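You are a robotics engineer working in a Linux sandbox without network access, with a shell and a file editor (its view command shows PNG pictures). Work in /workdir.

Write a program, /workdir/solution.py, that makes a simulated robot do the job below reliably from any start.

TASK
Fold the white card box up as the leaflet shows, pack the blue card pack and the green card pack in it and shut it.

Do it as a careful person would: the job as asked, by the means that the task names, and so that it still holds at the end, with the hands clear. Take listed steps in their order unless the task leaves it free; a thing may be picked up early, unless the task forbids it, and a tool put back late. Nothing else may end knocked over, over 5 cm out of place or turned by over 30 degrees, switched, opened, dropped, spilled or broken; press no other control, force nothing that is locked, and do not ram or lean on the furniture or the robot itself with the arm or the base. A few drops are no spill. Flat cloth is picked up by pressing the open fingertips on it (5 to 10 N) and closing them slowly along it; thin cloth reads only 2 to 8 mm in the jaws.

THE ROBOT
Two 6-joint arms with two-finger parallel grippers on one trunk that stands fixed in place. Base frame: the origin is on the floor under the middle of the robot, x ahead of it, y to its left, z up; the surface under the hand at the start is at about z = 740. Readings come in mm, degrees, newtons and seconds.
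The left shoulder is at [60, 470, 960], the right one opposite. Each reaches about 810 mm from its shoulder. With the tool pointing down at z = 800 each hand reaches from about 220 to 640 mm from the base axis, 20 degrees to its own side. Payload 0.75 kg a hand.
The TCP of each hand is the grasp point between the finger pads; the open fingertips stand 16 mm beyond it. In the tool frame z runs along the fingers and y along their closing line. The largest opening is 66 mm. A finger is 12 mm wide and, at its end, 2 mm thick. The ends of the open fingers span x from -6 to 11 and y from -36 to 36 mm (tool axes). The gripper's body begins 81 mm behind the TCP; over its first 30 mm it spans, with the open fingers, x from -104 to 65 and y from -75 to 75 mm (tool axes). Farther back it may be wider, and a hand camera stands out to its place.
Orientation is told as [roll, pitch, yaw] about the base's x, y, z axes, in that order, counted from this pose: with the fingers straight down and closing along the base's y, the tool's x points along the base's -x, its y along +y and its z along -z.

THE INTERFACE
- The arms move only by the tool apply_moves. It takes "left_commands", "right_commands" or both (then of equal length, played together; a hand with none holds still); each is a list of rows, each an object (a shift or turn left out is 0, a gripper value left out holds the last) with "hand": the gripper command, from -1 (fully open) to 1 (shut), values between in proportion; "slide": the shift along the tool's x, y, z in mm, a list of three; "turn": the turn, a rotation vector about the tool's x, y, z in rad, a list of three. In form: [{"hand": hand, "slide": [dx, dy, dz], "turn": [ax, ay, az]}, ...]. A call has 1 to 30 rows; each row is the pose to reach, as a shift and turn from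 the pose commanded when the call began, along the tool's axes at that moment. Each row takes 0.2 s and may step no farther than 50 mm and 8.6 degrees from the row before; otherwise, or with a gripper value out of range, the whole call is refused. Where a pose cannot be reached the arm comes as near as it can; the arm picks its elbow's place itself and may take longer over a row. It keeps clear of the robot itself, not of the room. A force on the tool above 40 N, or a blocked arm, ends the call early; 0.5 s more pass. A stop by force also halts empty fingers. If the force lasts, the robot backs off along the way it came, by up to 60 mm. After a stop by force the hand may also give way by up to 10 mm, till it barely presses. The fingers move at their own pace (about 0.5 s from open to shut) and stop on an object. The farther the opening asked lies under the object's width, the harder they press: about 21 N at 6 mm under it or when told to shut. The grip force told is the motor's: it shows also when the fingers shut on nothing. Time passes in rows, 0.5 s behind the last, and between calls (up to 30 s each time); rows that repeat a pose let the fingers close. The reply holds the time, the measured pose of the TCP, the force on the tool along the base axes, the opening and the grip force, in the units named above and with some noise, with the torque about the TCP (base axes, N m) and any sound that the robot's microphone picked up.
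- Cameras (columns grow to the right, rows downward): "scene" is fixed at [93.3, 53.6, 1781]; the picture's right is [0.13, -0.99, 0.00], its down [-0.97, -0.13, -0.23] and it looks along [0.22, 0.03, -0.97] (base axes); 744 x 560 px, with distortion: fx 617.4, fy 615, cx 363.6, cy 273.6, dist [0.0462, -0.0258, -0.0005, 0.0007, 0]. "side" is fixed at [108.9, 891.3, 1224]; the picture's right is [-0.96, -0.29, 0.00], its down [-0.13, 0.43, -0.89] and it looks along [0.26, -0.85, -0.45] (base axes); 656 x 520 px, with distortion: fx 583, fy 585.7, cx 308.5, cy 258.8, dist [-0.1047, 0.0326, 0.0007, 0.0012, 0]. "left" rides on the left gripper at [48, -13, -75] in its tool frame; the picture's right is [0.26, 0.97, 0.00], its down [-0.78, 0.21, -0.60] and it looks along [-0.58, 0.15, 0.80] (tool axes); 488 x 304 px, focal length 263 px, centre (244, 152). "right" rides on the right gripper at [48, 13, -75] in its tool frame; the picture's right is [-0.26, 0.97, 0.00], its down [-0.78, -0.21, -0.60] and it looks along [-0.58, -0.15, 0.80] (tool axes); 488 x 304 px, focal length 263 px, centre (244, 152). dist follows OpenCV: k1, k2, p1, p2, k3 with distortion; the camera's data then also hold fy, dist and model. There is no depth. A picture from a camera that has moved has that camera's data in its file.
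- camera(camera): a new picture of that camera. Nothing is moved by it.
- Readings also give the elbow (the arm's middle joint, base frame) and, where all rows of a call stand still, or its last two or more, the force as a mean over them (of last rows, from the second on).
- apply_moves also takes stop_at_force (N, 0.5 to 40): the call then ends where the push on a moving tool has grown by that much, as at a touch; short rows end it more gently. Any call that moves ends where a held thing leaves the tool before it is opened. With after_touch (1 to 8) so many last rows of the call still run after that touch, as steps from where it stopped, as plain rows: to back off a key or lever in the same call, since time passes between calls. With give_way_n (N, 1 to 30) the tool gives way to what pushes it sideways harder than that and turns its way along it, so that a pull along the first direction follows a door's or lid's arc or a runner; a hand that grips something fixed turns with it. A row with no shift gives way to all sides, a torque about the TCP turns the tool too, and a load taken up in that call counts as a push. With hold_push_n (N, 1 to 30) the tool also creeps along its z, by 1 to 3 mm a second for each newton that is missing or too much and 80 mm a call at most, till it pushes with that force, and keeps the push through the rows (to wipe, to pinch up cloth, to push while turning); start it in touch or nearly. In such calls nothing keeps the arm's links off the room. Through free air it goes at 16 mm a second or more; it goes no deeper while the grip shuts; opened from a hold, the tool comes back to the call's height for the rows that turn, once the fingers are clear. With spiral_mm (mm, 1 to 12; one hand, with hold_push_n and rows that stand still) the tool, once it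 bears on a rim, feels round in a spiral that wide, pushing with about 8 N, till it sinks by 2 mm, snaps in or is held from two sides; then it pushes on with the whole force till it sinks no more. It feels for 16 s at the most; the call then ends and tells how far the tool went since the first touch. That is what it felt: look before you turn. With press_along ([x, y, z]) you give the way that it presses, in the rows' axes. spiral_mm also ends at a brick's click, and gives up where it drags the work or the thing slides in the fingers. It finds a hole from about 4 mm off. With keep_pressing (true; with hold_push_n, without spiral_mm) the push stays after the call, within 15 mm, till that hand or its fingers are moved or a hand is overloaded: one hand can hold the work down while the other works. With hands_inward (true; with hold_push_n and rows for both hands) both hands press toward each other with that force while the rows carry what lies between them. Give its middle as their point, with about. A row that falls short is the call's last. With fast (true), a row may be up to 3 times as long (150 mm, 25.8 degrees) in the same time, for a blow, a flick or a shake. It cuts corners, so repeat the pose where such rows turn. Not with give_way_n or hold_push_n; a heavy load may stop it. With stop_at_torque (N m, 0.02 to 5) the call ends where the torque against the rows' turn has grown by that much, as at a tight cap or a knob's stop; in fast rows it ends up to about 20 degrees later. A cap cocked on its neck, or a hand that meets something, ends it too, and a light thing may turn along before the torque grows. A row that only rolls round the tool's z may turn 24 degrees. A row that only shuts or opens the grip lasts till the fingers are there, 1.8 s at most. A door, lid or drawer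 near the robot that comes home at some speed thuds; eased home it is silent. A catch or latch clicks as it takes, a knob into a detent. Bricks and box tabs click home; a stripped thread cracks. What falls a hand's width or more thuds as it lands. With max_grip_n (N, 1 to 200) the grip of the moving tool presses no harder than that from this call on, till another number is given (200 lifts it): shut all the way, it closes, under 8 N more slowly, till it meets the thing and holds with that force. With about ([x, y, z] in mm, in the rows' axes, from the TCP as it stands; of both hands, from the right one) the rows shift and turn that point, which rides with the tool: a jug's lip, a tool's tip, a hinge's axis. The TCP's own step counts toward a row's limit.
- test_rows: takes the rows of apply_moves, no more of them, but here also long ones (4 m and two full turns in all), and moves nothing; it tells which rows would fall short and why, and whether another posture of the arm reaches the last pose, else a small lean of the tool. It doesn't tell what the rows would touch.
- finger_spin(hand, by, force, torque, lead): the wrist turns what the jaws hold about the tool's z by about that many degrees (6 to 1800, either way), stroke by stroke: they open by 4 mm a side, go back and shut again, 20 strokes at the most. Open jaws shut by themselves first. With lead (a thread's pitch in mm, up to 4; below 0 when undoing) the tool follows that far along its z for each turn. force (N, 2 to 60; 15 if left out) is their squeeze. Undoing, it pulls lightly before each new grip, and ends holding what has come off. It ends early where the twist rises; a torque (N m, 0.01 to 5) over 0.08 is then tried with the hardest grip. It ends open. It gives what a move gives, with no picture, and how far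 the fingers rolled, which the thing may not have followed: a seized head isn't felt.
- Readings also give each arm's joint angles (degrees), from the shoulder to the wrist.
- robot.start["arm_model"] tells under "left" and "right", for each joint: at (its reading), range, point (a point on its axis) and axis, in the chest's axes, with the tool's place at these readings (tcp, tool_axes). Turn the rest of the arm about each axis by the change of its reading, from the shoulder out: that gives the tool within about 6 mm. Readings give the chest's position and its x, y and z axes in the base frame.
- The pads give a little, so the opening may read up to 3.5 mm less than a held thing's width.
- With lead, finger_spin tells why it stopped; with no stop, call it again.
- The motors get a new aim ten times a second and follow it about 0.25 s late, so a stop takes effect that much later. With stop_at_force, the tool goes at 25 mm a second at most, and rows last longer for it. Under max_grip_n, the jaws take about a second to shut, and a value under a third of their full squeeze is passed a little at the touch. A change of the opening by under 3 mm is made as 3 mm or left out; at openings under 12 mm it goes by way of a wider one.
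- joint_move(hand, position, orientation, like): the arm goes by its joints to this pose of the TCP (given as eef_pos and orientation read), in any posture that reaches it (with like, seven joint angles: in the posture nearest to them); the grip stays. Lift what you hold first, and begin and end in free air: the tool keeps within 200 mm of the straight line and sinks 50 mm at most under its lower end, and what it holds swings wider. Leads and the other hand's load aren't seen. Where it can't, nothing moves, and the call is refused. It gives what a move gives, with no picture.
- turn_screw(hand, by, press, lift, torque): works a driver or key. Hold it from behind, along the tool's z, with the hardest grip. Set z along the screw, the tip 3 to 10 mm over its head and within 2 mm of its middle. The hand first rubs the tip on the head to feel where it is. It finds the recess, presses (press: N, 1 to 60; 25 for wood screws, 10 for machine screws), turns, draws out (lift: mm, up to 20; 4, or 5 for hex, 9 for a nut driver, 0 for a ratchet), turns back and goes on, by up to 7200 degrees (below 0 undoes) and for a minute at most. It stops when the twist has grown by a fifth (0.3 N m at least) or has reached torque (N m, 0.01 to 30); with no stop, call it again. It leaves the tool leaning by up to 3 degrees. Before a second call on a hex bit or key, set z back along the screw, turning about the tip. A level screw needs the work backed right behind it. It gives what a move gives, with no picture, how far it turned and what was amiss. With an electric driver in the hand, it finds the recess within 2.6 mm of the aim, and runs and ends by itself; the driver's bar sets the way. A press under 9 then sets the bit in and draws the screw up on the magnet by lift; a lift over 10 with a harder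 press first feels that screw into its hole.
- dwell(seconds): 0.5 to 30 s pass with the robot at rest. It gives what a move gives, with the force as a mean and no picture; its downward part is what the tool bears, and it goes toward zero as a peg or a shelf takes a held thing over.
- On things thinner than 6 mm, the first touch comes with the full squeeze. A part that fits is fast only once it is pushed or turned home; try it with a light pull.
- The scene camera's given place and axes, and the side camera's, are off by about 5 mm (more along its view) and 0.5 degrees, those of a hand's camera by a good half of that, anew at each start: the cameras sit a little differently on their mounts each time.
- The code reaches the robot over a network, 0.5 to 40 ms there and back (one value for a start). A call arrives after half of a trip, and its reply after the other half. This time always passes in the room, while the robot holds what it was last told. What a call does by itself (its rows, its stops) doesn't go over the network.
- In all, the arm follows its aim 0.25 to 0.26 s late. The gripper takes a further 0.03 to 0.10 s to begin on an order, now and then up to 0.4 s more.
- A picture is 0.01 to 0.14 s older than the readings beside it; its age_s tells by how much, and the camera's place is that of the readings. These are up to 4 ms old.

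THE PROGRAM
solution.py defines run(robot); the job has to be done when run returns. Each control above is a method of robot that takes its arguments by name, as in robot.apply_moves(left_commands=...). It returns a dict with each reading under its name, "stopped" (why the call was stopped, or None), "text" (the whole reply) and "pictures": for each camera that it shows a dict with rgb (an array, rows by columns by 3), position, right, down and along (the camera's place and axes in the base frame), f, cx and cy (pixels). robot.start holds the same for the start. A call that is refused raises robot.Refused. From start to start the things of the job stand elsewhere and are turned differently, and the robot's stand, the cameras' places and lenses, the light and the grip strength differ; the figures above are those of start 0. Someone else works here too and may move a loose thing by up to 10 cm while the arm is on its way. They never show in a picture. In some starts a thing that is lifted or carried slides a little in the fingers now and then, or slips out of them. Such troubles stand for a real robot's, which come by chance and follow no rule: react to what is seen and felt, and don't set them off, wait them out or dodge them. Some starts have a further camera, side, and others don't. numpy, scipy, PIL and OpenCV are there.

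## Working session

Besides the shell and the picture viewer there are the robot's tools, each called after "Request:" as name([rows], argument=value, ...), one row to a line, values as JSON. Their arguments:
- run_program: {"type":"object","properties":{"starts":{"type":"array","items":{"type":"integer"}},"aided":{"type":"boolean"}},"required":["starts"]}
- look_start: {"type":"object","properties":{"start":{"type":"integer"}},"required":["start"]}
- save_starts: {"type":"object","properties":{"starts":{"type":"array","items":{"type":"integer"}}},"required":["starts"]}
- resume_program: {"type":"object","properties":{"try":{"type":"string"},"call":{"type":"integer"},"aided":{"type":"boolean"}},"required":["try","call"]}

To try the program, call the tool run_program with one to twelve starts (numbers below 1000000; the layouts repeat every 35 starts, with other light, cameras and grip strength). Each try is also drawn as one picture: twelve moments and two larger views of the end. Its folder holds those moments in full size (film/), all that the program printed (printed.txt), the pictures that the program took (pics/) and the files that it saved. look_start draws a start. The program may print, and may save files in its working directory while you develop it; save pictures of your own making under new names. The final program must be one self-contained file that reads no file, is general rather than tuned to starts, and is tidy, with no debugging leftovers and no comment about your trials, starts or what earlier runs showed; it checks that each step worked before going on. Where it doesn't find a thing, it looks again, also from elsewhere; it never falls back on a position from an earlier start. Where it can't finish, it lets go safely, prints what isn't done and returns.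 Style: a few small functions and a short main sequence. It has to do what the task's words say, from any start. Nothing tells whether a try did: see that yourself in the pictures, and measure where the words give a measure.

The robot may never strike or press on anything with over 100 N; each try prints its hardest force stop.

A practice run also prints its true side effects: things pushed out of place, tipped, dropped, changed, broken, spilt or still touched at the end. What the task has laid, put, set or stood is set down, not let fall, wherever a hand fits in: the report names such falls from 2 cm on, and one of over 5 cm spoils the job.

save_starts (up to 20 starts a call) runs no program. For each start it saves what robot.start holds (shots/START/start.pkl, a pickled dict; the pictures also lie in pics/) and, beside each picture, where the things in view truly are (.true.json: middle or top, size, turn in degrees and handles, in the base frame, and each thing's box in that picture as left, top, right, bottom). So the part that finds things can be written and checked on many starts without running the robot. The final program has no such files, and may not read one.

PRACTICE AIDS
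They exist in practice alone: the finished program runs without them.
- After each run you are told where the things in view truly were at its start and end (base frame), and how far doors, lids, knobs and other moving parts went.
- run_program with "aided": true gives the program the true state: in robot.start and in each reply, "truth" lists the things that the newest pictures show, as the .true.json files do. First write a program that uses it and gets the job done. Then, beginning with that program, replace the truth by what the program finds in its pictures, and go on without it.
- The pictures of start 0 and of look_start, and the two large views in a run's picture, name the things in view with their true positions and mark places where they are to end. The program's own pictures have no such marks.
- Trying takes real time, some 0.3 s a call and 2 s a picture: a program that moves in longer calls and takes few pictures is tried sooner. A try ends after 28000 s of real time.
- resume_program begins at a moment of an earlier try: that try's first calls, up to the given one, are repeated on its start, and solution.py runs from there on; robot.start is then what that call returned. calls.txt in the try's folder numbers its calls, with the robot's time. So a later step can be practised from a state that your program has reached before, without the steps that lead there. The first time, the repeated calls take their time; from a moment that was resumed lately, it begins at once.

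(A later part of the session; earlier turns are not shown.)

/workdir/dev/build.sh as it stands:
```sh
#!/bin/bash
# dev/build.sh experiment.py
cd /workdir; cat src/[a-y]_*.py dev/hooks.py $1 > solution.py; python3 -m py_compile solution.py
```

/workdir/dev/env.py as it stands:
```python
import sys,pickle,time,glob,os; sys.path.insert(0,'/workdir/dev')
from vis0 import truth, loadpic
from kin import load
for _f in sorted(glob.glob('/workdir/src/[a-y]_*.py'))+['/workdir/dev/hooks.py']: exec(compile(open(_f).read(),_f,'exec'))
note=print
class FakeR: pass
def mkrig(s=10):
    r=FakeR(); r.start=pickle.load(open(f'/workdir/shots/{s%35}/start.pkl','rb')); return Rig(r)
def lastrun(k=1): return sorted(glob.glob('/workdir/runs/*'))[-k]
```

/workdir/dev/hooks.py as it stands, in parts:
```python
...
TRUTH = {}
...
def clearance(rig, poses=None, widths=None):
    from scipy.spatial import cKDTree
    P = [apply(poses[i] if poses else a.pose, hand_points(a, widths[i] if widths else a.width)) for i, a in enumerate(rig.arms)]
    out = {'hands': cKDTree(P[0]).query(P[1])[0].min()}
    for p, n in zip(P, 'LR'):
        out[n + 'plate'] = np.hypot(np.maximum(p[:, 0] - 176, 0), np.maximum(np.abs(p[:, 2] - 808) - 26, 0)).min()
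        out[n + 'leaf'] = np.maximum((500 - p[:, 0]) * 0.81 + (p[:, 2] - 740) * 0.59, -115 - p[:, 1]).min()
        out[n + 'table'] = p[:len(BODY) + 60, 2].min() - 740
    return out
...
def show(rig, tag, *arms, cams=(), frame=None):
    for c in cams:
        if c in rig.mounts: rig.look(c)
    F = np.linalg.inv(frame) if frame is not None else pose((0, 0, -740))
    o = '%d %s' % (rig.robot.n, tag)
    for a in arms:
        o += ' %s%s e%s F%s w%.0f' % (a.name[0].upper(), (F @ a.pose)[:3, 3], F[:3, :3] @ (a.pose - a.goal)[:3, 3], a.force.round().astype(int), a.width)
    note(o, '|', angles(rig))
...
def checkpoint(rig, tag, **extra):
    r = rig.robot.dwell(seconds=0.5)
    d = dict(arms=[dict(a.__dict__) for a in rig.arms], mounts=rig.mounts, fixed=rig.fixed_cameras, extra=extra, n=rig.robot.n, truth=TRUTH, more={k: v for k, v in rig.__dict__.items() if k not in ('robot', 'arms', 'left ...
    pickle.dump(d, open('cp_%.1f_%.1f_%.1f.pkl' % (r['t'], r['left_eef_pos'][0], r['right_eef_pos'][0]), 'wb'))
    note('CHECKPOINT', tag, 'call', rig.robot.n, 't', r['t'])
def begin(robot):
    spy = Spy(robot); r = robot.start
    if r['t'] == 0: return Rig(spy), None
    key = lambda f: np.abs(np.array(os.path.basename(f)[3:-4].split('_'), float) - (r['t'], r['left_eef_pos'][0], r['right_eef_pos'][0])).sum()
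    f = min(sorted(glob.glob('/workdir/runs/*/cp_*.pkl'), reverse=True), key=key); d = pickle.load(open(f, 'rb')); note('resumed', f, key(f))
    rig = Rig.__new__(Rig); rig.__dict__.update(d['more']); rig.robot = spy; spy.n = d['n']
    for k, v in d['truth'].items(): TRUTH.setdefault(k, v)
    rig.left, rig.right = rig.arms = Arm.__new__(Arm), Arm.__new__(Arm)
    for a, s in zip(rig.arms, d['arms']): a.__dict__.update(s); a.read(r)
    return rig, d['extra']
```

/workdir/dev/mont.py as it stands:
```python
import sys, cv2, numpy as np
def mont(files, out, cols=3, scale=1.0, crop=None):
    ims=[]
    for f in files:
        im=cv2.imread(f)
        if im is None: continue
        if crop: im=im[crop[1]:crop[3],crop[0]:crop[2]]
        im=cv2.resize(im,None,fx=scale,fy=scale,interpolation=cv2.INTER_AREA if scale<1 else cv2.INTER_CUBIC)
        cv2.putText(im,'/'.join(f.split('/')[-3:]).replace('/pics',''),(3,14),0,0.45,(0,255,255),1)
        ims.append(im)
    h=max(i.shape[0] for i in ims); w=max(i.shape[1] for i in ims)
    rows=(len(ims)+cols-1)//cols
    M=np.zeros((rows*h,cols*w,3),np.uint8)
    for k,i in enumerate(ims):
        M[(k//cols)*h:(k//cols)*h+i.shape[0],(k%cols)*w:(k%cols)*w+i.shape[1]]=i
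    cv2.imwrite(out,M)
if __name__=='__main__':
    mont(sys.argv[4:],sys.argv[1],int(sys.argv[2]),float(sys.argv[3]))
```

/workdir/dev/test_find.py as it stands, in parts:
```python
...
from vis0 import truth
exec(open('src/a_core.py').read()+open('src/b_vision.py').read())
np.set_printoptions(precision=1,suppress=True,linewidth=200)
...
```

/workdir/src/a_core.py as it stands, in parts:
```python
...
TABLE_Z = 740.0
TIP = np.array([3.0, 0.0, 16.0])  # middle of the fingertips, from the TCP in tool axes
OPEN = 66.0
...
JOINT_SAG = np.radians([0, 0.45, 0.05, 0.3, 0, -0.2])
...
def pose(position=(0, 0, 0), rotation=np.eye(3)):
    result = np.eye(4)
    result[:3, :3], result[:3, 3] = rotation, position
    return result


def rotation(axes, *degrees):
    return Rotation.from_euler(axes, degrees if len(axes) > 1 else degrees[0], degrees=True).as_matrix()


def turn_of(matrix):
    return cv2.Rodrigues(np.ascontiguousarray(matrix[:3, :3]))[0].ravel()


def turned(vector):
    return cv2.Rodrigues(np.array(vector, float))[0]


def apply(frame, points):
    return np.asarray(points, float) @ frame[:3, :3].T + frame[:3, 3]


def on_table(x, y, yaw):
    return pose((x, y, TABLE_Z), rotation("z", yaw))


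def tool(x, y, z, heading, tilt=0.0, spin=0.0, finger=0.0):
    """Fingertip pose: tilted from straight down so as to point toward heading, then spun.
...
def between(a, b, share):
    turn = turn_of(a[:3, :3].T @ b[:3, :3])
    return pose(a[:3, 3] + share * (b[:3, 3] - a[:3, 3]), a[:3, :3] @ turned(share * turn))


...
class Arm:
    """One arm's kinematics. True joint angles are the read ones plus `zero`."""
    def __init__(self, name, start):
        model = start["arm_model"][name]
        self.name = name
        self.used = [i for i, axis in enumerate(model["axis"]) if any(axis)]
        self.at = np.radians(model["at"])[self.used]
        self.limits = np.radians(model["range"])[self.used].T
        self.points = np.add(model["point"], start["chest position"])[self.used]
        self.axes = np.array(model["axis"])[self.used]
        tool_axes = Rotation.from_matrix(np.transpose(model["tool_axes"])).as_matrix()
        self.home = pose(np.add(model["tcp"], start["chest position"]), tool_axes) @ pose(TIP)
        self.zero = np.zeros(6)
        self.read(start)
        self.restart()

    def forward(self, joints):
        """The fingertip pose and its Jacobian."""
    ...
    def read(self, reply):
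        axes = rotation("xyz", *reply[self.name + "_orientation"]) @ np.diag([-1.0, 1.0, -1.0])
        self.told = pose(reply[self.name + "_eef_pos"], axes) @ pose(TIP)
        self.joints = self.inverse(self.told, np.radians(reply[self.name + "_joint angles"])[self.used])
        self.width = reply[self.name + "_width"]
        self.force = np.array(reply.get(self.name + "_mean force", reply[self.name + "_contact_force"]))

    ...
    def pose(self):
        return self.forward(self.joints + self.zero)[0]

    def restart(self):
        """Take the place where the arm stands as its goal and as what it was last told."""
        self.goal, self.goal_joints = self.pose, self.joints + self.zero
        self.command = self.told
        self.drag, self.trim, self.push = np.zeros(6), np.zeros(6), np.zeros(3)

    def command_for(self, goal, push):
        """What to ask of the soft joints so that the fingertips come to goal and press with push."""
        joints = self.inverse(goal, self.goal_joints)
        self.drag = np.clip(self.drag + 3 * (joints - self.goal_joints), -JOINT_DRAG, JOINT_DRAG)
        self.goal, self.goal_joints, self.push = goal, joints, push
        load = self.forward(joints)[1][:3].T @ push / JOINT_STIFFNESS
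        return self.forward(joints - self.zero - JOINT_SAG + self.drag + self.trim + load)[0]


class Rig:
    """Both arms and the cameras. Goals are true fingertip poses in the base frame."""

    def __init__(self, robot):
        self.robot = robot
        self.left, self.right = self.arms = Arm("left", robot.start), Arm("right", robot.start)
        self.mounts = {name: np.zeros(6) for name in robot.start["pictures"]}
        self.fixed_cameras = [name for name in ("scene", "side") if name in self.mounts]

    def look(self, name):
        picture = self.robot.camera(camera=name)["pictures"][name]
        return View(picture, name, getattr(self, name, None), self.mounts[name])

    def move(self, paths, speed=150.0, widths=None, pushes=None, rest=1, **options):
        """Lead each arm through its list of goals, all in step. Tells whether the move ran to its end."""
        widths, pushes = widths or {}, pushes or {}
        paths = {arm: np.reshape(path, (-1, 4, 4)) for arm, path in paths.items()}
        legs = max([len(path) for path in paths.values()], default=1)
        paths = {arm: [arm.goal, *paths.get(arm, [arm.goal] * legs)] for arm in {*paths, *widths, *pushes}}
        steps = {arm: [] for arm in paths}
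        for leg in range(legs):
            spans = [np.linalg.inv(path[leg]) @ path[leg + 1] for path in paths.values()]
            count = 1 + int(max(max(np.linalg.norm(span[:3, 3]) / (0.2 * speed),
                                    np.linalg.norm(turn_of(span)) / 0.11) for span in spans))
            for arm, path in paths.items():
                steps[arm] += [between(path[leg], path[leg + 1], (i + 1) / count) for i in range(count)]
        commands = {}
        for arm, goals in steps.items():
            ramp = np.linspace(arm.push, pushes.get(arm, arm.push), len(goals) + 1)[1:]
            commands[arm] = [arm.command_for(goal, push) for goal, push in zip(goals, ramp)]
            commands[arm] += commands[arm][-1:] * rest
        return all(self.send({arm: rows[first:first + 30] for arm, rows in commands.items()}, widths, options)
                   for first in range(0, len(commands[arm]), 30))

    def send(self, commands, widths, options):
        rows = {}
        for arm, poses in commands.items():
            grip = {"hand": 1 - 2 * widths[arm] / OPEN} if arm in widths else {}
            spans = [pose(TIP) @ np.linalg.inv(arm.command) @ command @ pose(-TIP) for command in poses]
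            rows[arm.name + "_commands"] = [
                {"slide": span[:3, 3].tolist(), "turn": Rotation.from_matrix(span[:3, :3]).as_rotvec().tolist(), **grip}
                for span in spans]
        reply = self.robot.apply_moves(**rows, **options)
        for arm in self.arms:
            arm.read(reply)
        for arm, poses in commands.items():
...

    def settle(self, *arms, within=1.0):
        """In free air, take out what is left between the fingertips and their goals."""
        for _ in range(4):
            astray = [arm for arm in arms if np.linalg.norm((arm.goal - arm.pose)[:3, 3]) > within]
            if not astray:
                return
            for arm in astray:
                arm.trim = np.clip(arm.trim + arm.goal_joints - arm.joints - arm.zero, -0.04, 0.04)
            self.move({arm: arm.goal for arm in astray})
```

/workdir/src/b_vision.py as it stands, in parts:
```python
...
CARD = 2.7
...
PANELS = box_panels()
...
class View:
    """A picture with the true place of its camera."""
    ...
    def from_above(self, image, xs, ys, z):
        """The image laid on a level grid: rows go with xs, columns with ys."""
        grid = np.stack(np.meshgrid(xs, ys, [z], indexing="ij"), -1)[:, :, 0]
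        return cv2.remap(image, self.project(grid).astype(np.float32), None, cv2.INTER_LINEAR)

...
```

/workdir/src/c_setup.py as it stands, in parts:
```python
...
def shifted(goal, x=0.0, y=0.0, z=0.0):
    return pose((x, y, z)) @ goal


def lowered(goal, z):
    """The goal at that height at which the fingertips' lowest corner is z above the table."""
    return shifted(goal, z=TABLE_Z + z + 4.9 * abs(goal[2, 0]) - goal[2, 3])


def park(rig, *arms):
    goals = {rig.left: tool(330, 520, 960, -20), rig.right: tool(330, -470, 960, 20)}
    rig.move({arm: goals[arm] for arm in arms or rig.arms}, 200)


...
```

View /workdir/tmp/m.png

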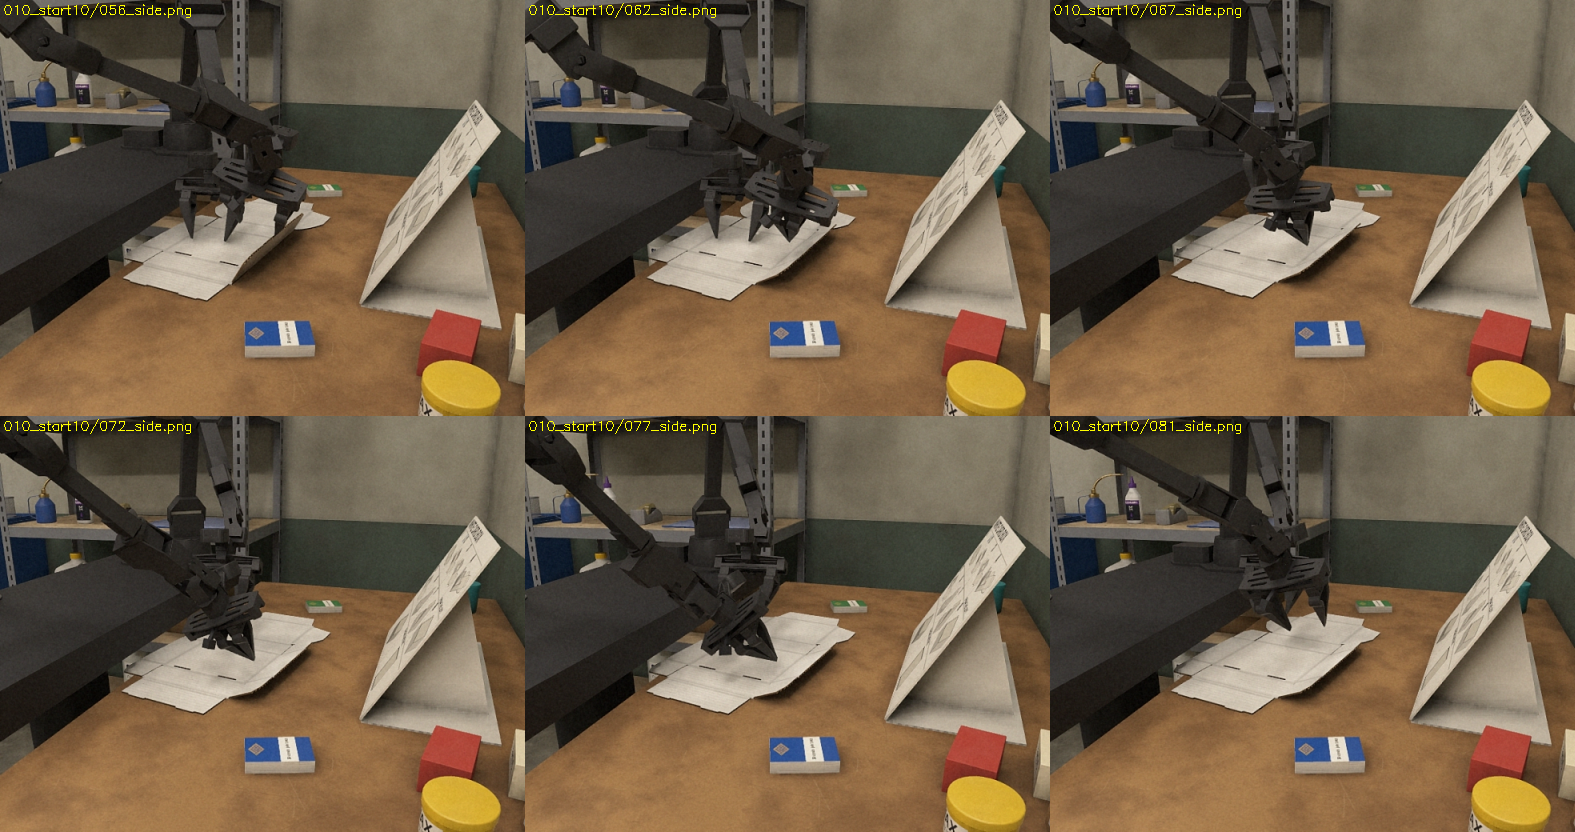

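```bash
cd /workdir && cat >> dev/hooks.py <<'EOF'
def true_place(rig):
    b = TRUTH['box']; ys = [b['yaw']]
    if 'B' in rig.robot.seen: ys.append(np.degrees(np.arctan2(TRUTH['B']['axis'][1], TRUTH['B']['axis'][0])))
    return np.array([b['centre'][0], b['centre'][1], np.mean(ys)]) + getattr(rig, 'offset', 0)
EOF
cat > dev/x3.py <<'EOF'
def run(robot):
    rig, st = begin(robot); L, R = rig.arms
    rig.offset = np.array([4, 1.9, 0]); show(rig, 'start', cams=['side'])
    B = on_table(*true_place(rig))
    V = lambda *v: B[:3, :3] @ np.array(v, float)
    hold = lowered(B @ tool(-25, 60, 0, -80, 35), CARD)
    def edge(r, a, dz=0, lean=12, finger=-33):
        a = np.radians(a)
        return B @ pose((86.4 + r * np.cos(a), -35, r * np.sin(a) + 2.6 + dz), rotation('y', lean)) @ tool(0, 0, 0, 90, 28, 0, finger)
    rig.move({L: shifted(hold, z=10), R: edge(70, 0, 50, 28)}, widths={R: OPEN})
    rig.move({L: hold, R: edge(55, 0, 5, 28)}, 60, pushes={L: V(0, 0, -20)}); show(rig, 'under', L, R, frame=B)
    rig.move({R: edge(40, 20, lean=28)}, 30, rest=2); show(rig, 'in', R, frame=B)
    rig.move({R: edge(30, 50, lean=28)}, 30, rest=2); show(rig, 'in', R, frame=B)
    rig.move({R: edge(25, 62, lean=28, finger=0)}, 60, widths={R: 0}, rest=4); show(rig, 'grip', R, frame=B, cams=['side'])
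    for top, wait in ((90, 0), (90, 10), (90, 30), (115, 0), (135, 0), (135, 20)):
        rig.move({R: [edge(25, a, lean=90 - a, finger=0) for a in np.linspace(62, top, 6)]}, 30, rest=2); show(rig, 'top%d' % top, R, frame=B, cams=['side'] if not wait else [])
        if wait: rig.robot.dwell(seconds=wait); show(rig, 'held %d' % wait)
        rig.move({R: [edge(25, a, lean=90 - a, finger=0) for a in np.linspace(top, max(62, top - 40), 4)]}, 60)
        rig.move({R: edge(30, 90, lean=10, finger=0)}, 60, widths={R: OPEN})
        rig.move({R: shifted(R.goal, z=50)}); show(rig, 'free')
        rig.move({R: [edge(70, 0, 70, 28), edge(55, 0, 8, 28), edge(30, 45, lean=28)]}, 80)
        rig.move({R: edge(25, 62, lean=28, finger=0)}, 60, widths={R: 0}, rest=4); show(rig, 'grip', R, frame=B)
EOF
dev/build.sh dev/x3.py
```

```text
(no output)
```

Request:
resume_program(try="010_start10", call=50, aided=true)

```text
start 10: the program ran to its end; ended at 247 s after 49 calls; force stops 0; side effects: order box is still touched; order box back is still touched; order box right side is still touched; picture: runs/011_start10/film.png
truly, at the start (base frame, mm): white card box middle [325.0, 65.0, 741.0], turned -7.0 degrees; blue card pack middle [506.0, -212.0, 748.0], turned 19.0 degrees; white card box inside top [325.0, 67.0, 743.0], turned -7.0 degrees; green card pack middle [441.0, 472.0, 748.0], turned 21.0 degrees; white card box right lid wing middle [454.0, 256.0, 741.0], turned to 0.0 degrees (shut 90.0, open 0.0); white card box lid flap middle [362.0, 358.0, 741.0], turned to 0.0 degrees (shut 90.0, open 0.0); white card box lid middle [350.0, 265.0, 741.0], turned to -0.0 degrees (shut 90.0, open 0.0); white card box right back ear middle [452.0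, 151.0, 741.0], turned to 0.0 degrees (shut 90.0, open 0.0); white card box front wall middle [312.0, -37.0, 741.0], turned to -0.0 degrees (shut 90.0, open 0.0); white card box wall top middle [308.0, -69.0, 741.0], turned to -0.0 degrees (shut 90.0, open 0.0); white card box inner wall middle [305.0, -101.0, 741.0], turned to -0.0 degrees (shut 90.0, open 0.0); white card box left front ear middle [198.0, -20.0, 741.0], turned to -0.0 degrees (shut 90.0, open 0.0); white card box back wall middle [338.0, 168.0, 741.0], turned to -0.0 degrees (shut 90.0, open 0.0); white card box left lid wing middle [248.0, 281.0, 741.0], turned to 0.0 degrees (shut 90.0, open 0.0); white card box left side middle [211.0, 80.0, 741.0], turned to -0.0 degrees (shut 90.0, open 0.0); white card box right front ear middle [427.0, -48.0, 741.0], turned to -0.0 degrees (shut 90.0, open 0.0)
truly, at the end (base frame, mm): white card box middle [324.0, 64.0, 741.0], turned -10.0 degrees; blue card pack middle [506.0, -212.0, 748.0], turned 19.0 degrees; white card box inside top [325.0, 66.0, 743.0], turned -10.0 degrees; green card pack middle [441.0, 472.0, 748.0], turned 21.0 degrees; white card box back wall middle [342.0, 166.0, 741.0], turned to 0.0 degrees (shut 90.0, open 0.0); white card box right side middle [424.0, 47.0, 767.0], turned to 60.0 degrees (shut 90.0, open 0.0); white card box right front ear middle [407.0, -52.0, 766.0], turned to -1.3 degrees (shut 90.0, open 0.0); white card box left back ear middle [228.0, 183.0, 742.0], turned to 1.3 degrees (shut 90.0, open 0.0); white card box left side middle [210.0, 84.0, 742.0], turned to 0.0 degrees (shut 90.0, open 0.0); white card box lid middle [359.0, 263.0, 741.0], turned to -0.0 degrees (shut 90.0, open 0.0); white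 card box right back ear middle [442.0, 145.0, 766.0], turned to -1.3 degrees (shut 90.0, open 0.0); white card box front wall middle [306.0, -37.0, 742.0], turned to 0.2 degrees (shut 90.0, open 0.0); white card box left lid wing middle [257.0, 284.0, 742.0], turned to 0.0 degrees (shut 90.0, open 0.0); white card box wall top middle [301.0, -69.0, 742.0], turned to -0.1 degrees (shut 90.0, open 0.0); white card box inner wall middle [295.0, -101.0, 742.0], turned to -0.0 degrees (shut 90.0, open 0.0); white card box right lid wing middle [462.0, 248.0, 742.0], turned to 0.0 degrees (shut 90.0, open 0.0)
truly, parts that move: white card box right lid wing turns from 90 (shut) to 0 (open) degrees: 0 at the start, 0 to 0 on the way, 0 at the end; white card box lid flap turns from 90 (shut) to 0 (open) degrees: 0 at the start, 0 to 0 on the way, 0 at the end; white card box lid turns from 90 (shut) to 0 (open) degrees: -0 at the start, -0 to -0 on the way, -0 at the end; white card box right back ear turns from 90 (shut) to 0 (open) degrees: 0 at the start, -1.4 to 0 on the way, -1.3 at the end; white card box front wall turns from 90 (shut) to 0 (open) degrees: -0 at the start, -0 to 0.2 on the way, 0.2 at the end; white card box wall top turns from 90 (shut) to 0 (open) degrees: -0 at the start, -0.1 to -0 on the way, -0.1 at the end; white card box inner wall turns from 90 (shut) to 0 (open) degrees: -0 at the start, -0 to -0 on the way, -0 at the end; white card box left front ear turns from 90 (shut) to 0 (open) degrees: -0 at the start, -0 to -0 on the way, 0 at the end
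```

```bash
cd /workdir; cat $(ls -d runs/* | tail -1)/log.txt; python3 dev/mont.py tmp/m.png 2 0.8 $(ls $(ls -d runs/* | tail -1)/pics/*side.png | tail -4)
```

```text
resumed /workdir/runs/010_start10/cp_101.5_283.1_416.7.pkl 0.2999999999999545
51 start | box[319  71 742] -9 t0 SF=31
53 under L[-22.6  65.7   5.7] e[2.4 5.7 0.2] F[-6 10 30] w66 R[112.2 -35.   23.8] e[-0.1  0.   0.7] F[0 0 1] w66 | box[322  68 741] -9 t0 SF=29
54 in R[ 97.8 -37.4  27.9] e[ 3.  -2.4 -3.8] F[ 7  5 -2] w66 | box[323  68 741] -9 t0 SF=34
55 in R[ 85.6 -39.4  38.3] e[ 9.1 -4.4 -2.7] F[ 7  5 -3] w66 | box[323  68 741] -9 t0 SF=50
57 grip R[107.6 -41.3  27.9] e[ 9.4 -6.3  3.2] F[ -7 -12   6] w2 | box[322  67 741] -9 t0 SF=59 eNB=1
59 top90 R[ 95.9 -40.   32.5] e[ 9.5 -5.   4.9] F[ 0 -5  5] w3 | box[323  67 741] -9 t0 SF=83 eNB=1
62 free | box[323  67 741] -9 t0 SF=41 eNB=1
64 grip R[106.4 -41.   27.5] e[ 8.3 -6.   2.8] F[ -7 -12   6] w2 | box[322  66 741] -10 t0 SF=59 eNB=1
65 top90 R[ 93.8 -39.7  32. ] e[ 7.4 -4.7  4.4] F[ 0 -5  5] w2 | box[323  66 741] -9 t0 SF=86 eNB=1
66 held 10 | box[324  67 741] -9 t0 SF=88 eNB=1
69 free | box[324  66 741] -9 t0 SF=50 eNB=1
71 grip R[105.8 -40.3  27.2] e[ 7.7 -5.3  2.5] F[ -8 -12   6] w2 | box[322  65 741] -10 t0 SF=60 eNB=1
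72 top90 R[ 93.2 -38.6  31.4] e[ 6.8 -3.6  3.8] F[ 0 -4  5] w2 | box[323  65 741] -10 t0 SF=86 eNB=1
73 held 30 | box[324  66 742] -9 t0 SF=88 eNB=1
76 free | box[324  66 741] -9 t0 SF=51 eNB=1
78 grip R[105.  -37.3  27.5] e[ 6.9 -2.3  2.8] F[-5 -7  3] w2 | box[323  65 741] -10 t0 SF=62 eNB=1
80 top115 R[ 78.2 -35.7  29. ] e[ 2.3 -0.7  3.7] F[0 1 1] w2 | box[323  65 741] -10 t0 SF=113 eNB=1
83 free | box[323  65 741] -10 t0 SF=59 eNB=1
85 grip R[108.6 -40.6  32. ] e[10.4 -5.6  7.3] F[ -7 -12   9] w2 | box[321  64 741] -11 t0 SF=59 eNB=1
87 top135 R[ 68.1 -31.8  27.2] e[-0.6  3.2  6.9] F[-7 -9 10] w2 | box[326  66 741] -9 t0 SF=135 eNB=1
90 free | box[326  66 741] -9 t0 SF=70 eFF=-1 eFB=-1 eNB=1
92 grip R[110.8 -40.   32.8] e[12.7 -5.   8.1] F[ -6 -11   9] w2 | box[324  64 741] -10 t0 SF=60 eFF=-1 eFB=-1 eNB=1
93 top135 R[ 68.8 -33.4  27.3] e[0.1 1.6 7.1] F[-5 -7  9] w2 | box[327  66 741] -8 t0 SF=135 eFF=-1 eFB=-1 eNB=1
94 held 20 | box[327  67 741] -8 t0 SF=135 eFF=-1 eFB=-1 eNB=1
97 free | box[327  66 741] -8 t0 SF=80 eFF=-1 eFB=-1 eNB=1
99 grip R[111.8 -39.6  34. ] e[13.6 -4.6  9.3] F[ -5 -10   9] w2 | box[324  64 741] -10 t0 SF=60 eFF=-1 eFB=-1 eNB=1
```

```bash
cd /workdir && cat > tmp/lay.py <<'EOF'
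exec(open('/workdir/dev/env.py').read())
tiles=[]
for s in range(35):
    rig=mkrig(s); st=rig.robot.start
    v=View(st['pictures']['scene'],'scene',None,np.zeros(6))
    xs,ys=np.arange(760,120,-4.),np.arange(700,-500,-4.)
    im=np.clip(v.from_above(v.rgb,xs,ys,740)*1.2,0,255).astype(np.uint8)[...,::-1].copy()
    P=lambda x,y:(int((700-y)/4),int((760-x)/4))
    cv2.line(im,P(500,700),P(500,-500),(0,0,255),1); cv2.line(im,P(760,0),P(120,0),(255,0,0),1); cv2.line(im,P(176,700),P(176,-500),(0,255,255),1)
    cv2.putText(im,str(s),(2,14),0,0.5,(0,255,255),1)
    tiles.append(im)
cv2.imwrite('tmp/m.png',np.vstack([np.hstack(tiles[i:i+5]) for i in range(0,35,5)]))
EOF
python3 tmp/lay.py; cat dev/vis0.py | head -40
```

```text
import numpy as np, cv2, json, glob, pickle
def project(pic, P):
    d=np.asarray(P,float)-pic['position']
    z=d@np.asarray(pic['along']); x=d@np.asarray(pic['right'])/z; y=d@np.asarray(pic['down'])/z
    k1,k2,p1,p2,k3=pic.get('dist',[0]*5)
    r=x*x+y*y; g=1+k1*r+k2*r*r+k3*r**3
    return np.stack([pic['cx']+pic['f']*(x*g+2*p1*x*y+p2*(r+2*x*x)),pic['cy']+pic.get('fy',pic['f'])*(y*g+p1*(r+2*y*y)+2*p2*x*y)],-1)
def truth(s):
    th={}
    for f in glob.glob(f'/workdir/shots/{s}/pics/*.true.json'):
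        for t in json.load(open(f))['things']: th[t['name']]=t
    return th
def loadpic(f):
    p=json.load(open(f[:-4]+'.json')); p['rgb']=cv2.imread(f)[...,::-1].copy()
    for k in ('position','right','down','along'): p[k]=np.array(p[k])
    return p
```

View /workdir/tmp/m.png

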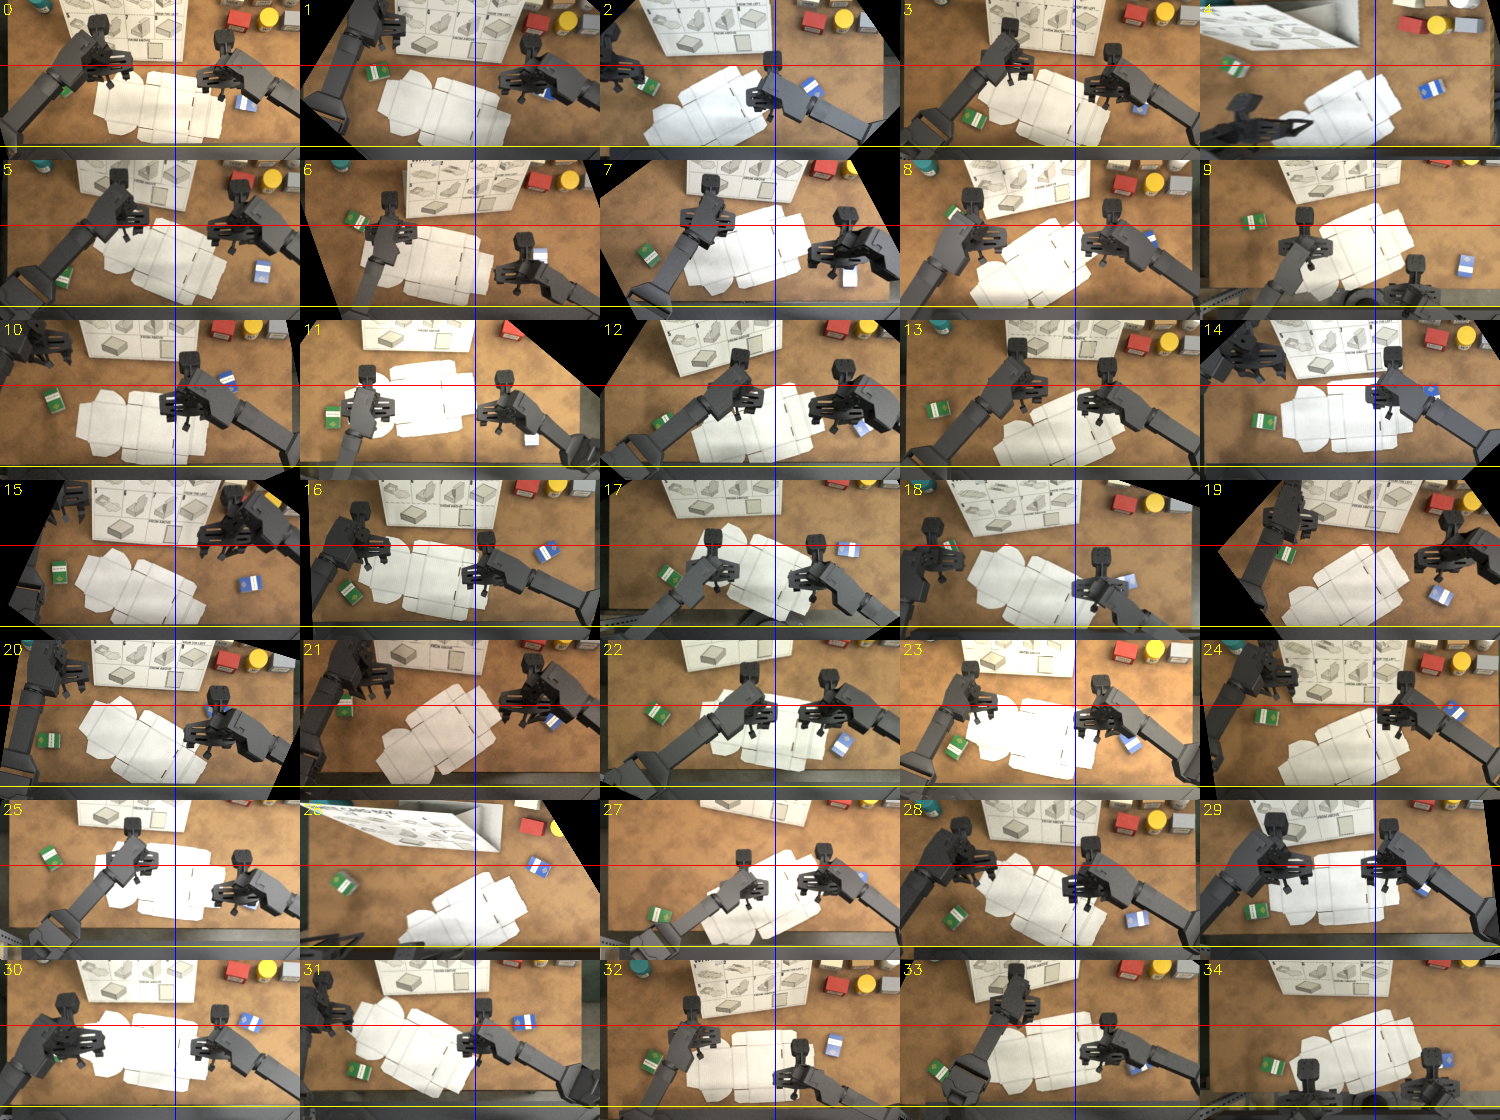

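```bash
cd /workdir && python3 - <<'EOF'
s=open('src/a_core.py').read()
a=s.index('    def move(self, paths'); b=s.index('    def settle(')
s=s[:a]+'''    def move(self, paths, speed=150.0, widths=None, pushes=None, rest=1, **options):
        """Lead the arms in step through their goals; an opening and a push may be given for each goal."""
        widths, pushes = widths or {}, pushes or {}
        legs = max([np.size(path) // 16 for path in paths.values()], default=1)
        plans = {arm: [(arm.goal, arm.push, arm.opening),
                       *zip(np.broadcast_to(paths.get(arm, arm.goal), (legs, 4, 4)),
                            np.broadcast_to(pushes.get(arm, arm.push), (legs, 3)),
                            np.broadcast_to(widths.get(arm, arm.opening), legs))]
                 for arm in self.arms if arm in {*paths, *widths, *pushes}}
        steps = {arm: [] for arm in plans}
        for leg in range(legs):
            count = max(rows_needed(*plan[leg:leg + 2], speed) for plan in plans.values())
            for arm, plan in plans.items():
                goals, forces, openings = zip(*plan[leg:leg + 2])
                for share, push, opening in zip(*[np.linspace(*ends, count + 1)[1:] for ends in ((0, 1), forces, openings)]):
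                    steps[arm].append((arm.command_for(between(*goals, share), push), opening))
        steps = {arm: rows + rows[-1:] * rest for arm, rows in steps.items()}
        return all(self.send({arm: rows[first:first + 30] for arm, rows in steps.items()}, options)
                   for first in range(0, len(steps[arm]), 30))

    def send(self, steps, options):
        reply = self.robot.apply_moves(
            **{arm.name + "_commands": [arm.row(*step) for step in rows] for arm, rows in steps.items()}, **options)
        for arm in self.arms:
            arm.read(reply)
        for arm, rows in steps.items():
            arm.command, arm.opening = rows[-1]
            if reply["stopped"]:
                arm.restart()
        return not reply["stopped"]

'''+s[b:]
s=s.replace('''        return self.forward(joints - self.zero - JOINT_SAG + self.drag + self.trim + load)[0]
''','''        return self.forward(joints - self.zero - JOINT_SAG + self.drag + self.trim + load)[0]

    def row(self, command, opening):
        span = pose(TIP) @ np.linalg.inv(self.command) @ command @ pose(-TIP)
        return {"hand": float(1 - 2 * opening / OPEN), "slide": span[:3, 3].tolist(),
                "turn": Rotation.from_matrix(span[:3, :3]).as_rotvec().tolist()}


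def rows_needed(start, end, speed):
    """How many rows it takes from one (goal, push, opening) to the next."""
    span = np.linalg.inv(start[0]) @ end[0]
    way, turn, push = map(np.linalg.norm, (span[:3, 3], turn_of(span), end[1] - start[1]))
    return 1 + int(max(way / (0.2 * speed), max(way / 42, turn / 0.11) + push / 5))
''')
s=s.replace('''        self.zero = np.zeros(6)
        self.read(start)''','''        self.zero, self.opening = np.zeros(6), OPEN
        self.read(start)''')
open('src/a_core.py','w').write(s)
h=open('dev/hooks.py').read()
h=h.replace("a.__dict__.update(s); a.read(r)","a.opening = OPEN; a.__dict__.update(s); a.read(r)")
h=h.replace("(500 - p[:, 0])","(495 - p[:, 0])")
open('dev/hooks.py','w').write(h)
EOF
cat > src/d_fold.py <<'EOF'


# ---------------------------------------------------------------- folding

def facing(arm):
    """The heading, in the box's frame, from this arm's end of the box toward the other."""
    return -90 if arm.name == "left" else 90


def press_down(rig, goals, force=20):
    """Set the open fingertips on the card and bear down on it."""
    goals = {arm: lowered(goal, CARD) for arm, goal in goals.items()}
    travel(rig, {arm: shifted(goal, z=12) for arm, goal in goals.items()}, widths={arm: OPEN for arm in goals})
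    rig.move({arm: [goal, goal] for arm, goal in goals.items()}, 30,
             pushes={arm: [(0, 0, -2), (0, 0, -force)] for arm in goals})


def hold(rig, box, arm, x, y, tilt=30):
    press_down(rig, {arm: box.frame @ tool(x, y, 0, facing(arm), tilt)})


def lift_off(rig, *arms, height=85):
    rig.move({arm: [arm.goal, lowered(arm.goal, height)] for arm in arms}, 100, pushes={arm: (0, 0, 0) for arm in arms})


def travel(rig, goals, height=85, widths=None):
    """Go to the goals over the top of the box."""
    def above(goal):
        return shifted(goal, z=max(0, TABLE_Z + height - goal[2, 3]))
    rig.move({arm: [above(arm.goal), above(goal), goal] for arm, goal in goals.items()}, widths=widths)


def slide_box(rig, box, place, spots=((0, 200), (0, -100))):
    """Slide the box to a place on the table, with both hands bearing on it."""
    for _ in range(3):
        if (np.abs(box.place - place) < (5, 12, 2)).all():
            return
        hands = {arm: lowered(pose((0, 0, TABLE_Z)) @ tool(x, y, 0, facing(arm), 30), CARD) for arm, (x, y) in zip(rig.arms, spots)}
        frames = [shifted(on_table(*stop), z=-TABLE_Z) for stop in np.linspace(box.place, place, 5)]
        press_down(rig, {arm: frames[0] @ hand for arm, hand in hands.items()}, 7)
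        rig.move({arm: [frame @ hand for frame in frames[1:]] for arm, hand in hands.items()}, 40, rest=2)
        show(rig, 'slid', *rig.arms)
        lift_off(rig, *rig.arms)
        observe(rig, box)


class Crease:
    """A crease that lies on the table, with the hand that works on the panel beyond it."""

    def __init__(self, box, arm, x, y, outward, width, heading, tilt, lean):
        self.arm, self.width, self.lean = arm, width, lean
        self.frame = box.frame @ pose((x, y, CARD / 2), rotation("z", outward))
        self.posture = tool(0, 0, 0, heading - outward, tilt)

    def hand(self, radius, angle, lean=None, opening=OPEN):
        """The pose that puts the lowest corner of the outer fingertip on this place round the crease."""
        spot = rotation("y", -angle) @ (radius, 0, 0)
        goal = self.frame @ pose(spot, rotation("y", self.lean if lean is None else lean)) @ self.posture
        return shifted(goal @ pose((0, -np.sign(self.posture[0, 1]) * opening / 2, 0)), z=4.9 * abs(goal[2, 0]))

    def force(self, angle, inward, onward):
        """A push toward the crease and onward round it."""
        return self.frame[:3, :3] @ rotation("y", -angle) @ (-inward, 0, onward)


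def pry_up(rig, crease, holder, thrust, top=75):
    """Raise a flat panel: thrust a fingertip against its edge, and carry the edge up by friction."""
    arm, weight = crease.arm, holder.push
    beside = lowered(crease.hand(crease.width + 9, 0), 0)
    travel(rig, {arm: shifted(beside, z=10)}, widths={arm: OPEN})
    rig.settle(arm, within=2)
    rig.move({arm: [beside, lowered(crease.hand(crease.width, 0), 0)]}, 25, pushes={arm: [(0, 0, -2), crease.force(0, 3, -2)]})
    show(rig, 'beside', arm, holder, frame=crease.frame)
    for angles in ([0], [7, 14, 21], np.linspace(30, top, 5)):
        forces = np.array([crease.force(a, thrust * (1 - a / 250), np.interp(a, (0, 7, 21, 60), (-2, 2, 5, 3))) for a in angles])
        rig.move({arm: [shifted(crease.hand(crease.width, a), z=-1) for a in angles]}, 15, rest=2,
                 pushes={arm: forces, holder: weight - forces * (0.8, 0.8, 0)})
        show(rig, 'pry %d' % angles[-1], arm, frame=crease.frame)
    rig.robot.dwell(seconds=3)
    rig.move({arm: [arm.goal, shifted(arm.goal, z=25)]}, 60, pushes={arm: (0, 0, 0), holder: weight})
    show(rig, 'pried')


def fold_over(rig, crease, holder, top):
    """Push a raised panel over to this angle, and keep it there while the crease sets."""
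    arm, weight, radius = crease.arm, holder.push, crease.width - 14
    travel(rig, {arm: crease.hand(crease.width + 3, 10)}, widths={arm: OPEN})
    for angles in ([35, 55, 75], [95, 115], [135, top]):
        forces = np.array([crease.force(a, 0, a / 30) for a in angles])
        rig.move({arm: [crease.hand(radius - 8 * (a < 90), a) for a in angles]}, 30, rest=2,
                 pushes={arm: forces, holder: weight - forces * (0.8, 0.8, 0)})
        show(rig, 'fold %d' % angles[-1], arm, frame=crease.frame)
    rig.robot.dwell(seconds=10)
    show(rig, 'held', arm, frame=crease.frame)
    rig.move({arm: [crease.hand(radius, a) for a in (top, 125, 100, 70)]}, 50, pushes={arm: (0, 0, 0), holder: weight})
    lift_off(rig, arm)
    show(rig, 'folded')


def raise_side(rig, box, side):
    left, right = rig.arms
    def crease(y):
        return Crease(box, right, 86.4 * side, y, 90 - 90 * side, 58, 90, 28, 7)
    hold(rig, box, left, -35 * side, -30)
    pry_up(rig, crease(-55), left, 14)
    lift_off(rig, left)
    hold(rig, box, left, 0, 60)
    fold_over(rig, crease(-45), left, 152)
    lift_off(rig, left)
    observe(rig, box)


def fold_ear(rig, box, side, end, gap=20):
    """Sweep an ear round to the inside of its side wall, and pinch the two together while the crease sets."""
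    arm = rig.left if end > 0 else rig.right

    def hand(out, along, opening):
        """The pose with the inner fingertip at this place from the ear's crease."""
        return box.frame @ tool(side * (86.4 + out + opening / 2), end * (70.6 + along), 40, facing(arm), 18 - 6 * end)

    travel(rig, {arm: hand(20, 42, 30)}, widths={arm: 30})
    for way in ([(0, 42, 30), (-20, 36, 45)], [(-38, 18, 56), (-43, 0, 56)], [(-38, -20, 46), (-28, -33, 32)], [(2 - gap, -38, gap)]):
        rig.move({arm: [hand(*stop) for stop in way]}, 30, widths={arm: [stop[2] for stop in way]}, rest=2)
        show(rig, 'ear', arm, frame=box.frame)
    rig.robot.dwell(seconds=10)
    show(rig, 'held', arm, frame=box.frame, cams=['side'])
    rig.move({arm: hand(-52, -15, OPEN)}, 40, widths={arm: OPEN})
    lift_off(rig, arm)
    show(rig, 'ear free')
EOF
cat >> dev/hooks.py <<'EOF'
LONG = dict(SF='far side', SN='near side', eFF='far front ear', eNF='near front ear', eFB='far back ear', eNB='near back ear', F='front', rim='rim', B='back', lid='lid', wF='far wing', wN='near wing', flap='flap'); LONG['in'] = 'inner'
def true_observe(rig, box, *a, **k):
    show(rig, 'observe', cams=['scene', 'side'])
    box.place = true_place(rig)
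    box.angles.update({LONG[k]: t['now'] for k, t in TRUTH.items() if k in LONG})
EOF
cat > src/b_zbox.py <<'EOF'


class Box:
    """Where the box stands (x, y, yaw) and how far each crease is folded."""

    def __init__(self, place):
        self.place, self.angles = np.array(place, float), dict.fromkeys(PANELS, 0.0)

    @property
    def frame(self):
        return on_table(*self.place)

    def panel_frames(self):
        """For each panel, the frame that takes its flat outline to where it is."""
        frames = {None: self.frame}
        for name, (parent, point, axis, _) in PANELS.items():
            point, turn = np.r_[point, CARD / 2], turned(np.r_[axis, 0] * np.radians(self.angles[name]))
            frames[name] = frames[parent] @ pose(point - turn @ point, turn)
        return frames
EOF
cat > dev/dry.py <<'EOF'
# exec this; then call the steps with rig, box.  Prints worst reach/clearance between show() calls
exec(open('/workdir/dev/env.py').read())
rig=mkrig(10); L,R=rig.arms
rig.robot.n=0; rig.robot.dwell=lambda **k: None
Q={'left':[], 'right':[]}; W={}
_cf=Arm.command_for
def cf(a,goal,push):
    prev=a.goal_joints; c=_cf(a,goal,push); f=a.forward(a.goal_joints)[0]
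    Q[a.name].append((goal,np.linalg.norm((f-goal)[:3,3]),np.degrees(np.abs(a.goal_joints-prev).max()),np.degrees(np.minimum(a.goal_joints-a.limits[0],a.limits[1]-a.goal_joints).min()),
      np.linalg.norm(apply(c,(-3,0,-216))-a.points[1]), abs(np.degrees(a.goal_joints[4])))); return c
Arm.command_for=cf
NOW={a.name:(a.goal,66) for a in rig.arms}
def low(k,v): W[k]=min(W.get(k,1e9),v)
def dsend(rig,steps,options):
    n=len(next(iter(steps.values()))); W['rows']=W.get('rows',0)+n+2.5
    for i in range(n):
        for a,rows in steps.items():
            sp=pose(TIP)@np.linalg.inv(a.command)@rows[i][0]@pose(-TIP); low('step',50-np.linalg.norm(sp[:3,3])+7); low('turn',8.6-np.degrees(np.linalg.norm(turn_of(sp)))+11.5); a.command=rows[i][0]
            if Q[a.name]:
                g,e,dj,lim,reach,wr=Q[a.name].pop(0); NOW[a.name]=(g,rows[i][1]); N=a.name[0].upper()
                low(N+'ik',12.5-e); low(N+'jump',32-dj); low(N+'limit',lim); low(N+'reach',606-reach); low(N+'wrist',wr)
        for k,v in clearance(rig,[NOW[a.name][0] for a in rig.arms],[NOW[a.name][1] for a in rig.arms]).items(): low(k,v)
    for a,rows in steps.items(): a.opening=a.width=rows[-1][1]; a.joints=a.goal_joints
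    return True
Rig.send=dsend
def show(rig,tag,*a,**k):
    print(tag,'%.0fs'%(W.pop('rows',0)/5),{k:int(v) for k,v in W.items() if v<12}); W.clear()
def observe(rig,box,*a,**k): show(rig,'observe')
EOF
cat > tmp/d1.py <<'EOF'
exec(open('/workdir/dev/dry.py').read())
park(rig); show(rig,'park')
box=Box((315,0,4)); raise_side(rig,box,1)
box=Box((372,0,8)); raise_side(rig,box,-1)
hold(rig,box,L,0,80,35)
for s in (1,-1): fold_ear(rig,box,s,-1)
lift_off(rig,L); travel(rig,{L:box.frame@tool(0,130,85,-90,15)})
hold(rig,box,R,0,-40,35)
for s in (1,-1): fold_ear(rig,box,s,1)
EOF
python3 tmp/d1.py
```

```text
park 3s {}
beside 14s {'Rleaf': 9}
pry 0 2s {}
pry 21 3s {}
pry 75 5s {}
pried 2s {}
fold 75 12s {}
fold 115 2s {}
fold 152 2s {}
held 0s {}
folded 4s {}
observe 3s {}
beside 9s {'hands': 0, 'Rplate': 0}
pry 0 2s {'Rplate': 9}
pry 21 3s {'Rplate': 9}
pry 75 5s {}
pried 2s {}
fold 75 12s {'Rplate': 9}
fold 115 2s {}
fold 152 2s {}
held 0s {}
folded 4s {}
observe 3s {}
ear 9s {'Rleaf': -1}
ear 2s {}
ear 2s {}
ear 1s {}
held 0s {}
ear free 3s {}
ear 5s {}
ear 2s {}
ear 2s {}
ear 1s {}
held 0s {}
ear free 3s {}
ear 13s {}
ear 2s {}
ear 2s {}
ear 1s {}
held 0s {}
ear free 3s {}
ear 5s {}
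ear 2s {}
ear 2s {}
ear 1s {}
held 0s {}
ear free 3s {}
```

```bash
cd /workdir && python3 - <<'EOF'
s=open('src/d_fold.py').read()
s=s.replace('''    rig.move({arm: [arm.goal, lowered(arm.goal, height)] for arm in arms}, 100, pushes={arm: (0, 0, 0) for arm in arms})
''','''    """Take the hands up from the work, and each back toward its own side."""
    paths = {}
    for arm in arms:
        up, y = lowered(arm.goal, height), arm.goal[1, 3]
        paths[arm] = [arm.goal, up, shifted(up, y=(max(y, WORK_Y + 130) if arm is rig.left else min(y, WORK_Y - 150)) - y)]
    rig.move(paths, 120, pushes={arm: (0, 0, 0) for arm in arms})
''')
s=s.replace("def facing(arm):","WORK_Y = 20.0\n\n\ndef facing(arm):")
s=s.replace("crease.width + 9","crease.width + 7").replace("hand(20, 42, 30)}, widths={arm: 30})","hand(18, 42, 16)}, widths={arm: 16})")
open('src/d_fold.py','w').write(s)
EOF
cat > dev/x4.py <<'EOF'
observe = true_observe
def run(robot):
    rig, st = begin(robot); L, R = rig.arms
    rig.offset = np.array([4, 1.9, 0]); box = Box(st['place'])
    slide_box(rig, box, (315, 30, 4))
    raise_side(rig, box, 1)
    checkpoint(rig, 'far', place=box.place)
    slide_box(rig, box, (380, 30, 8))
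    raise_side(rig, box, -1)
    checkpoint(rig, 'sides', place=box.place)
    if min(box.angles['far side'], box.angles['near side']) < 75: return
    hold(rig, box, L, 0, 60, 35)
    for s in (1, -1): fold_ear(rig, box, s, -1)
    lift_off(rig, L); observe(rig, box)
    hold(rig, box, R, 0, 0, 20)
    for s in (1, -1): fold_ear(rig, box, s, 1)
    lift_off(rig, R); observe(rig, box)
    checkpoint(rig, 'ears', place=box.place)
EOF
dev/build.sh dev/x4.py
```

```text
(no output)
```

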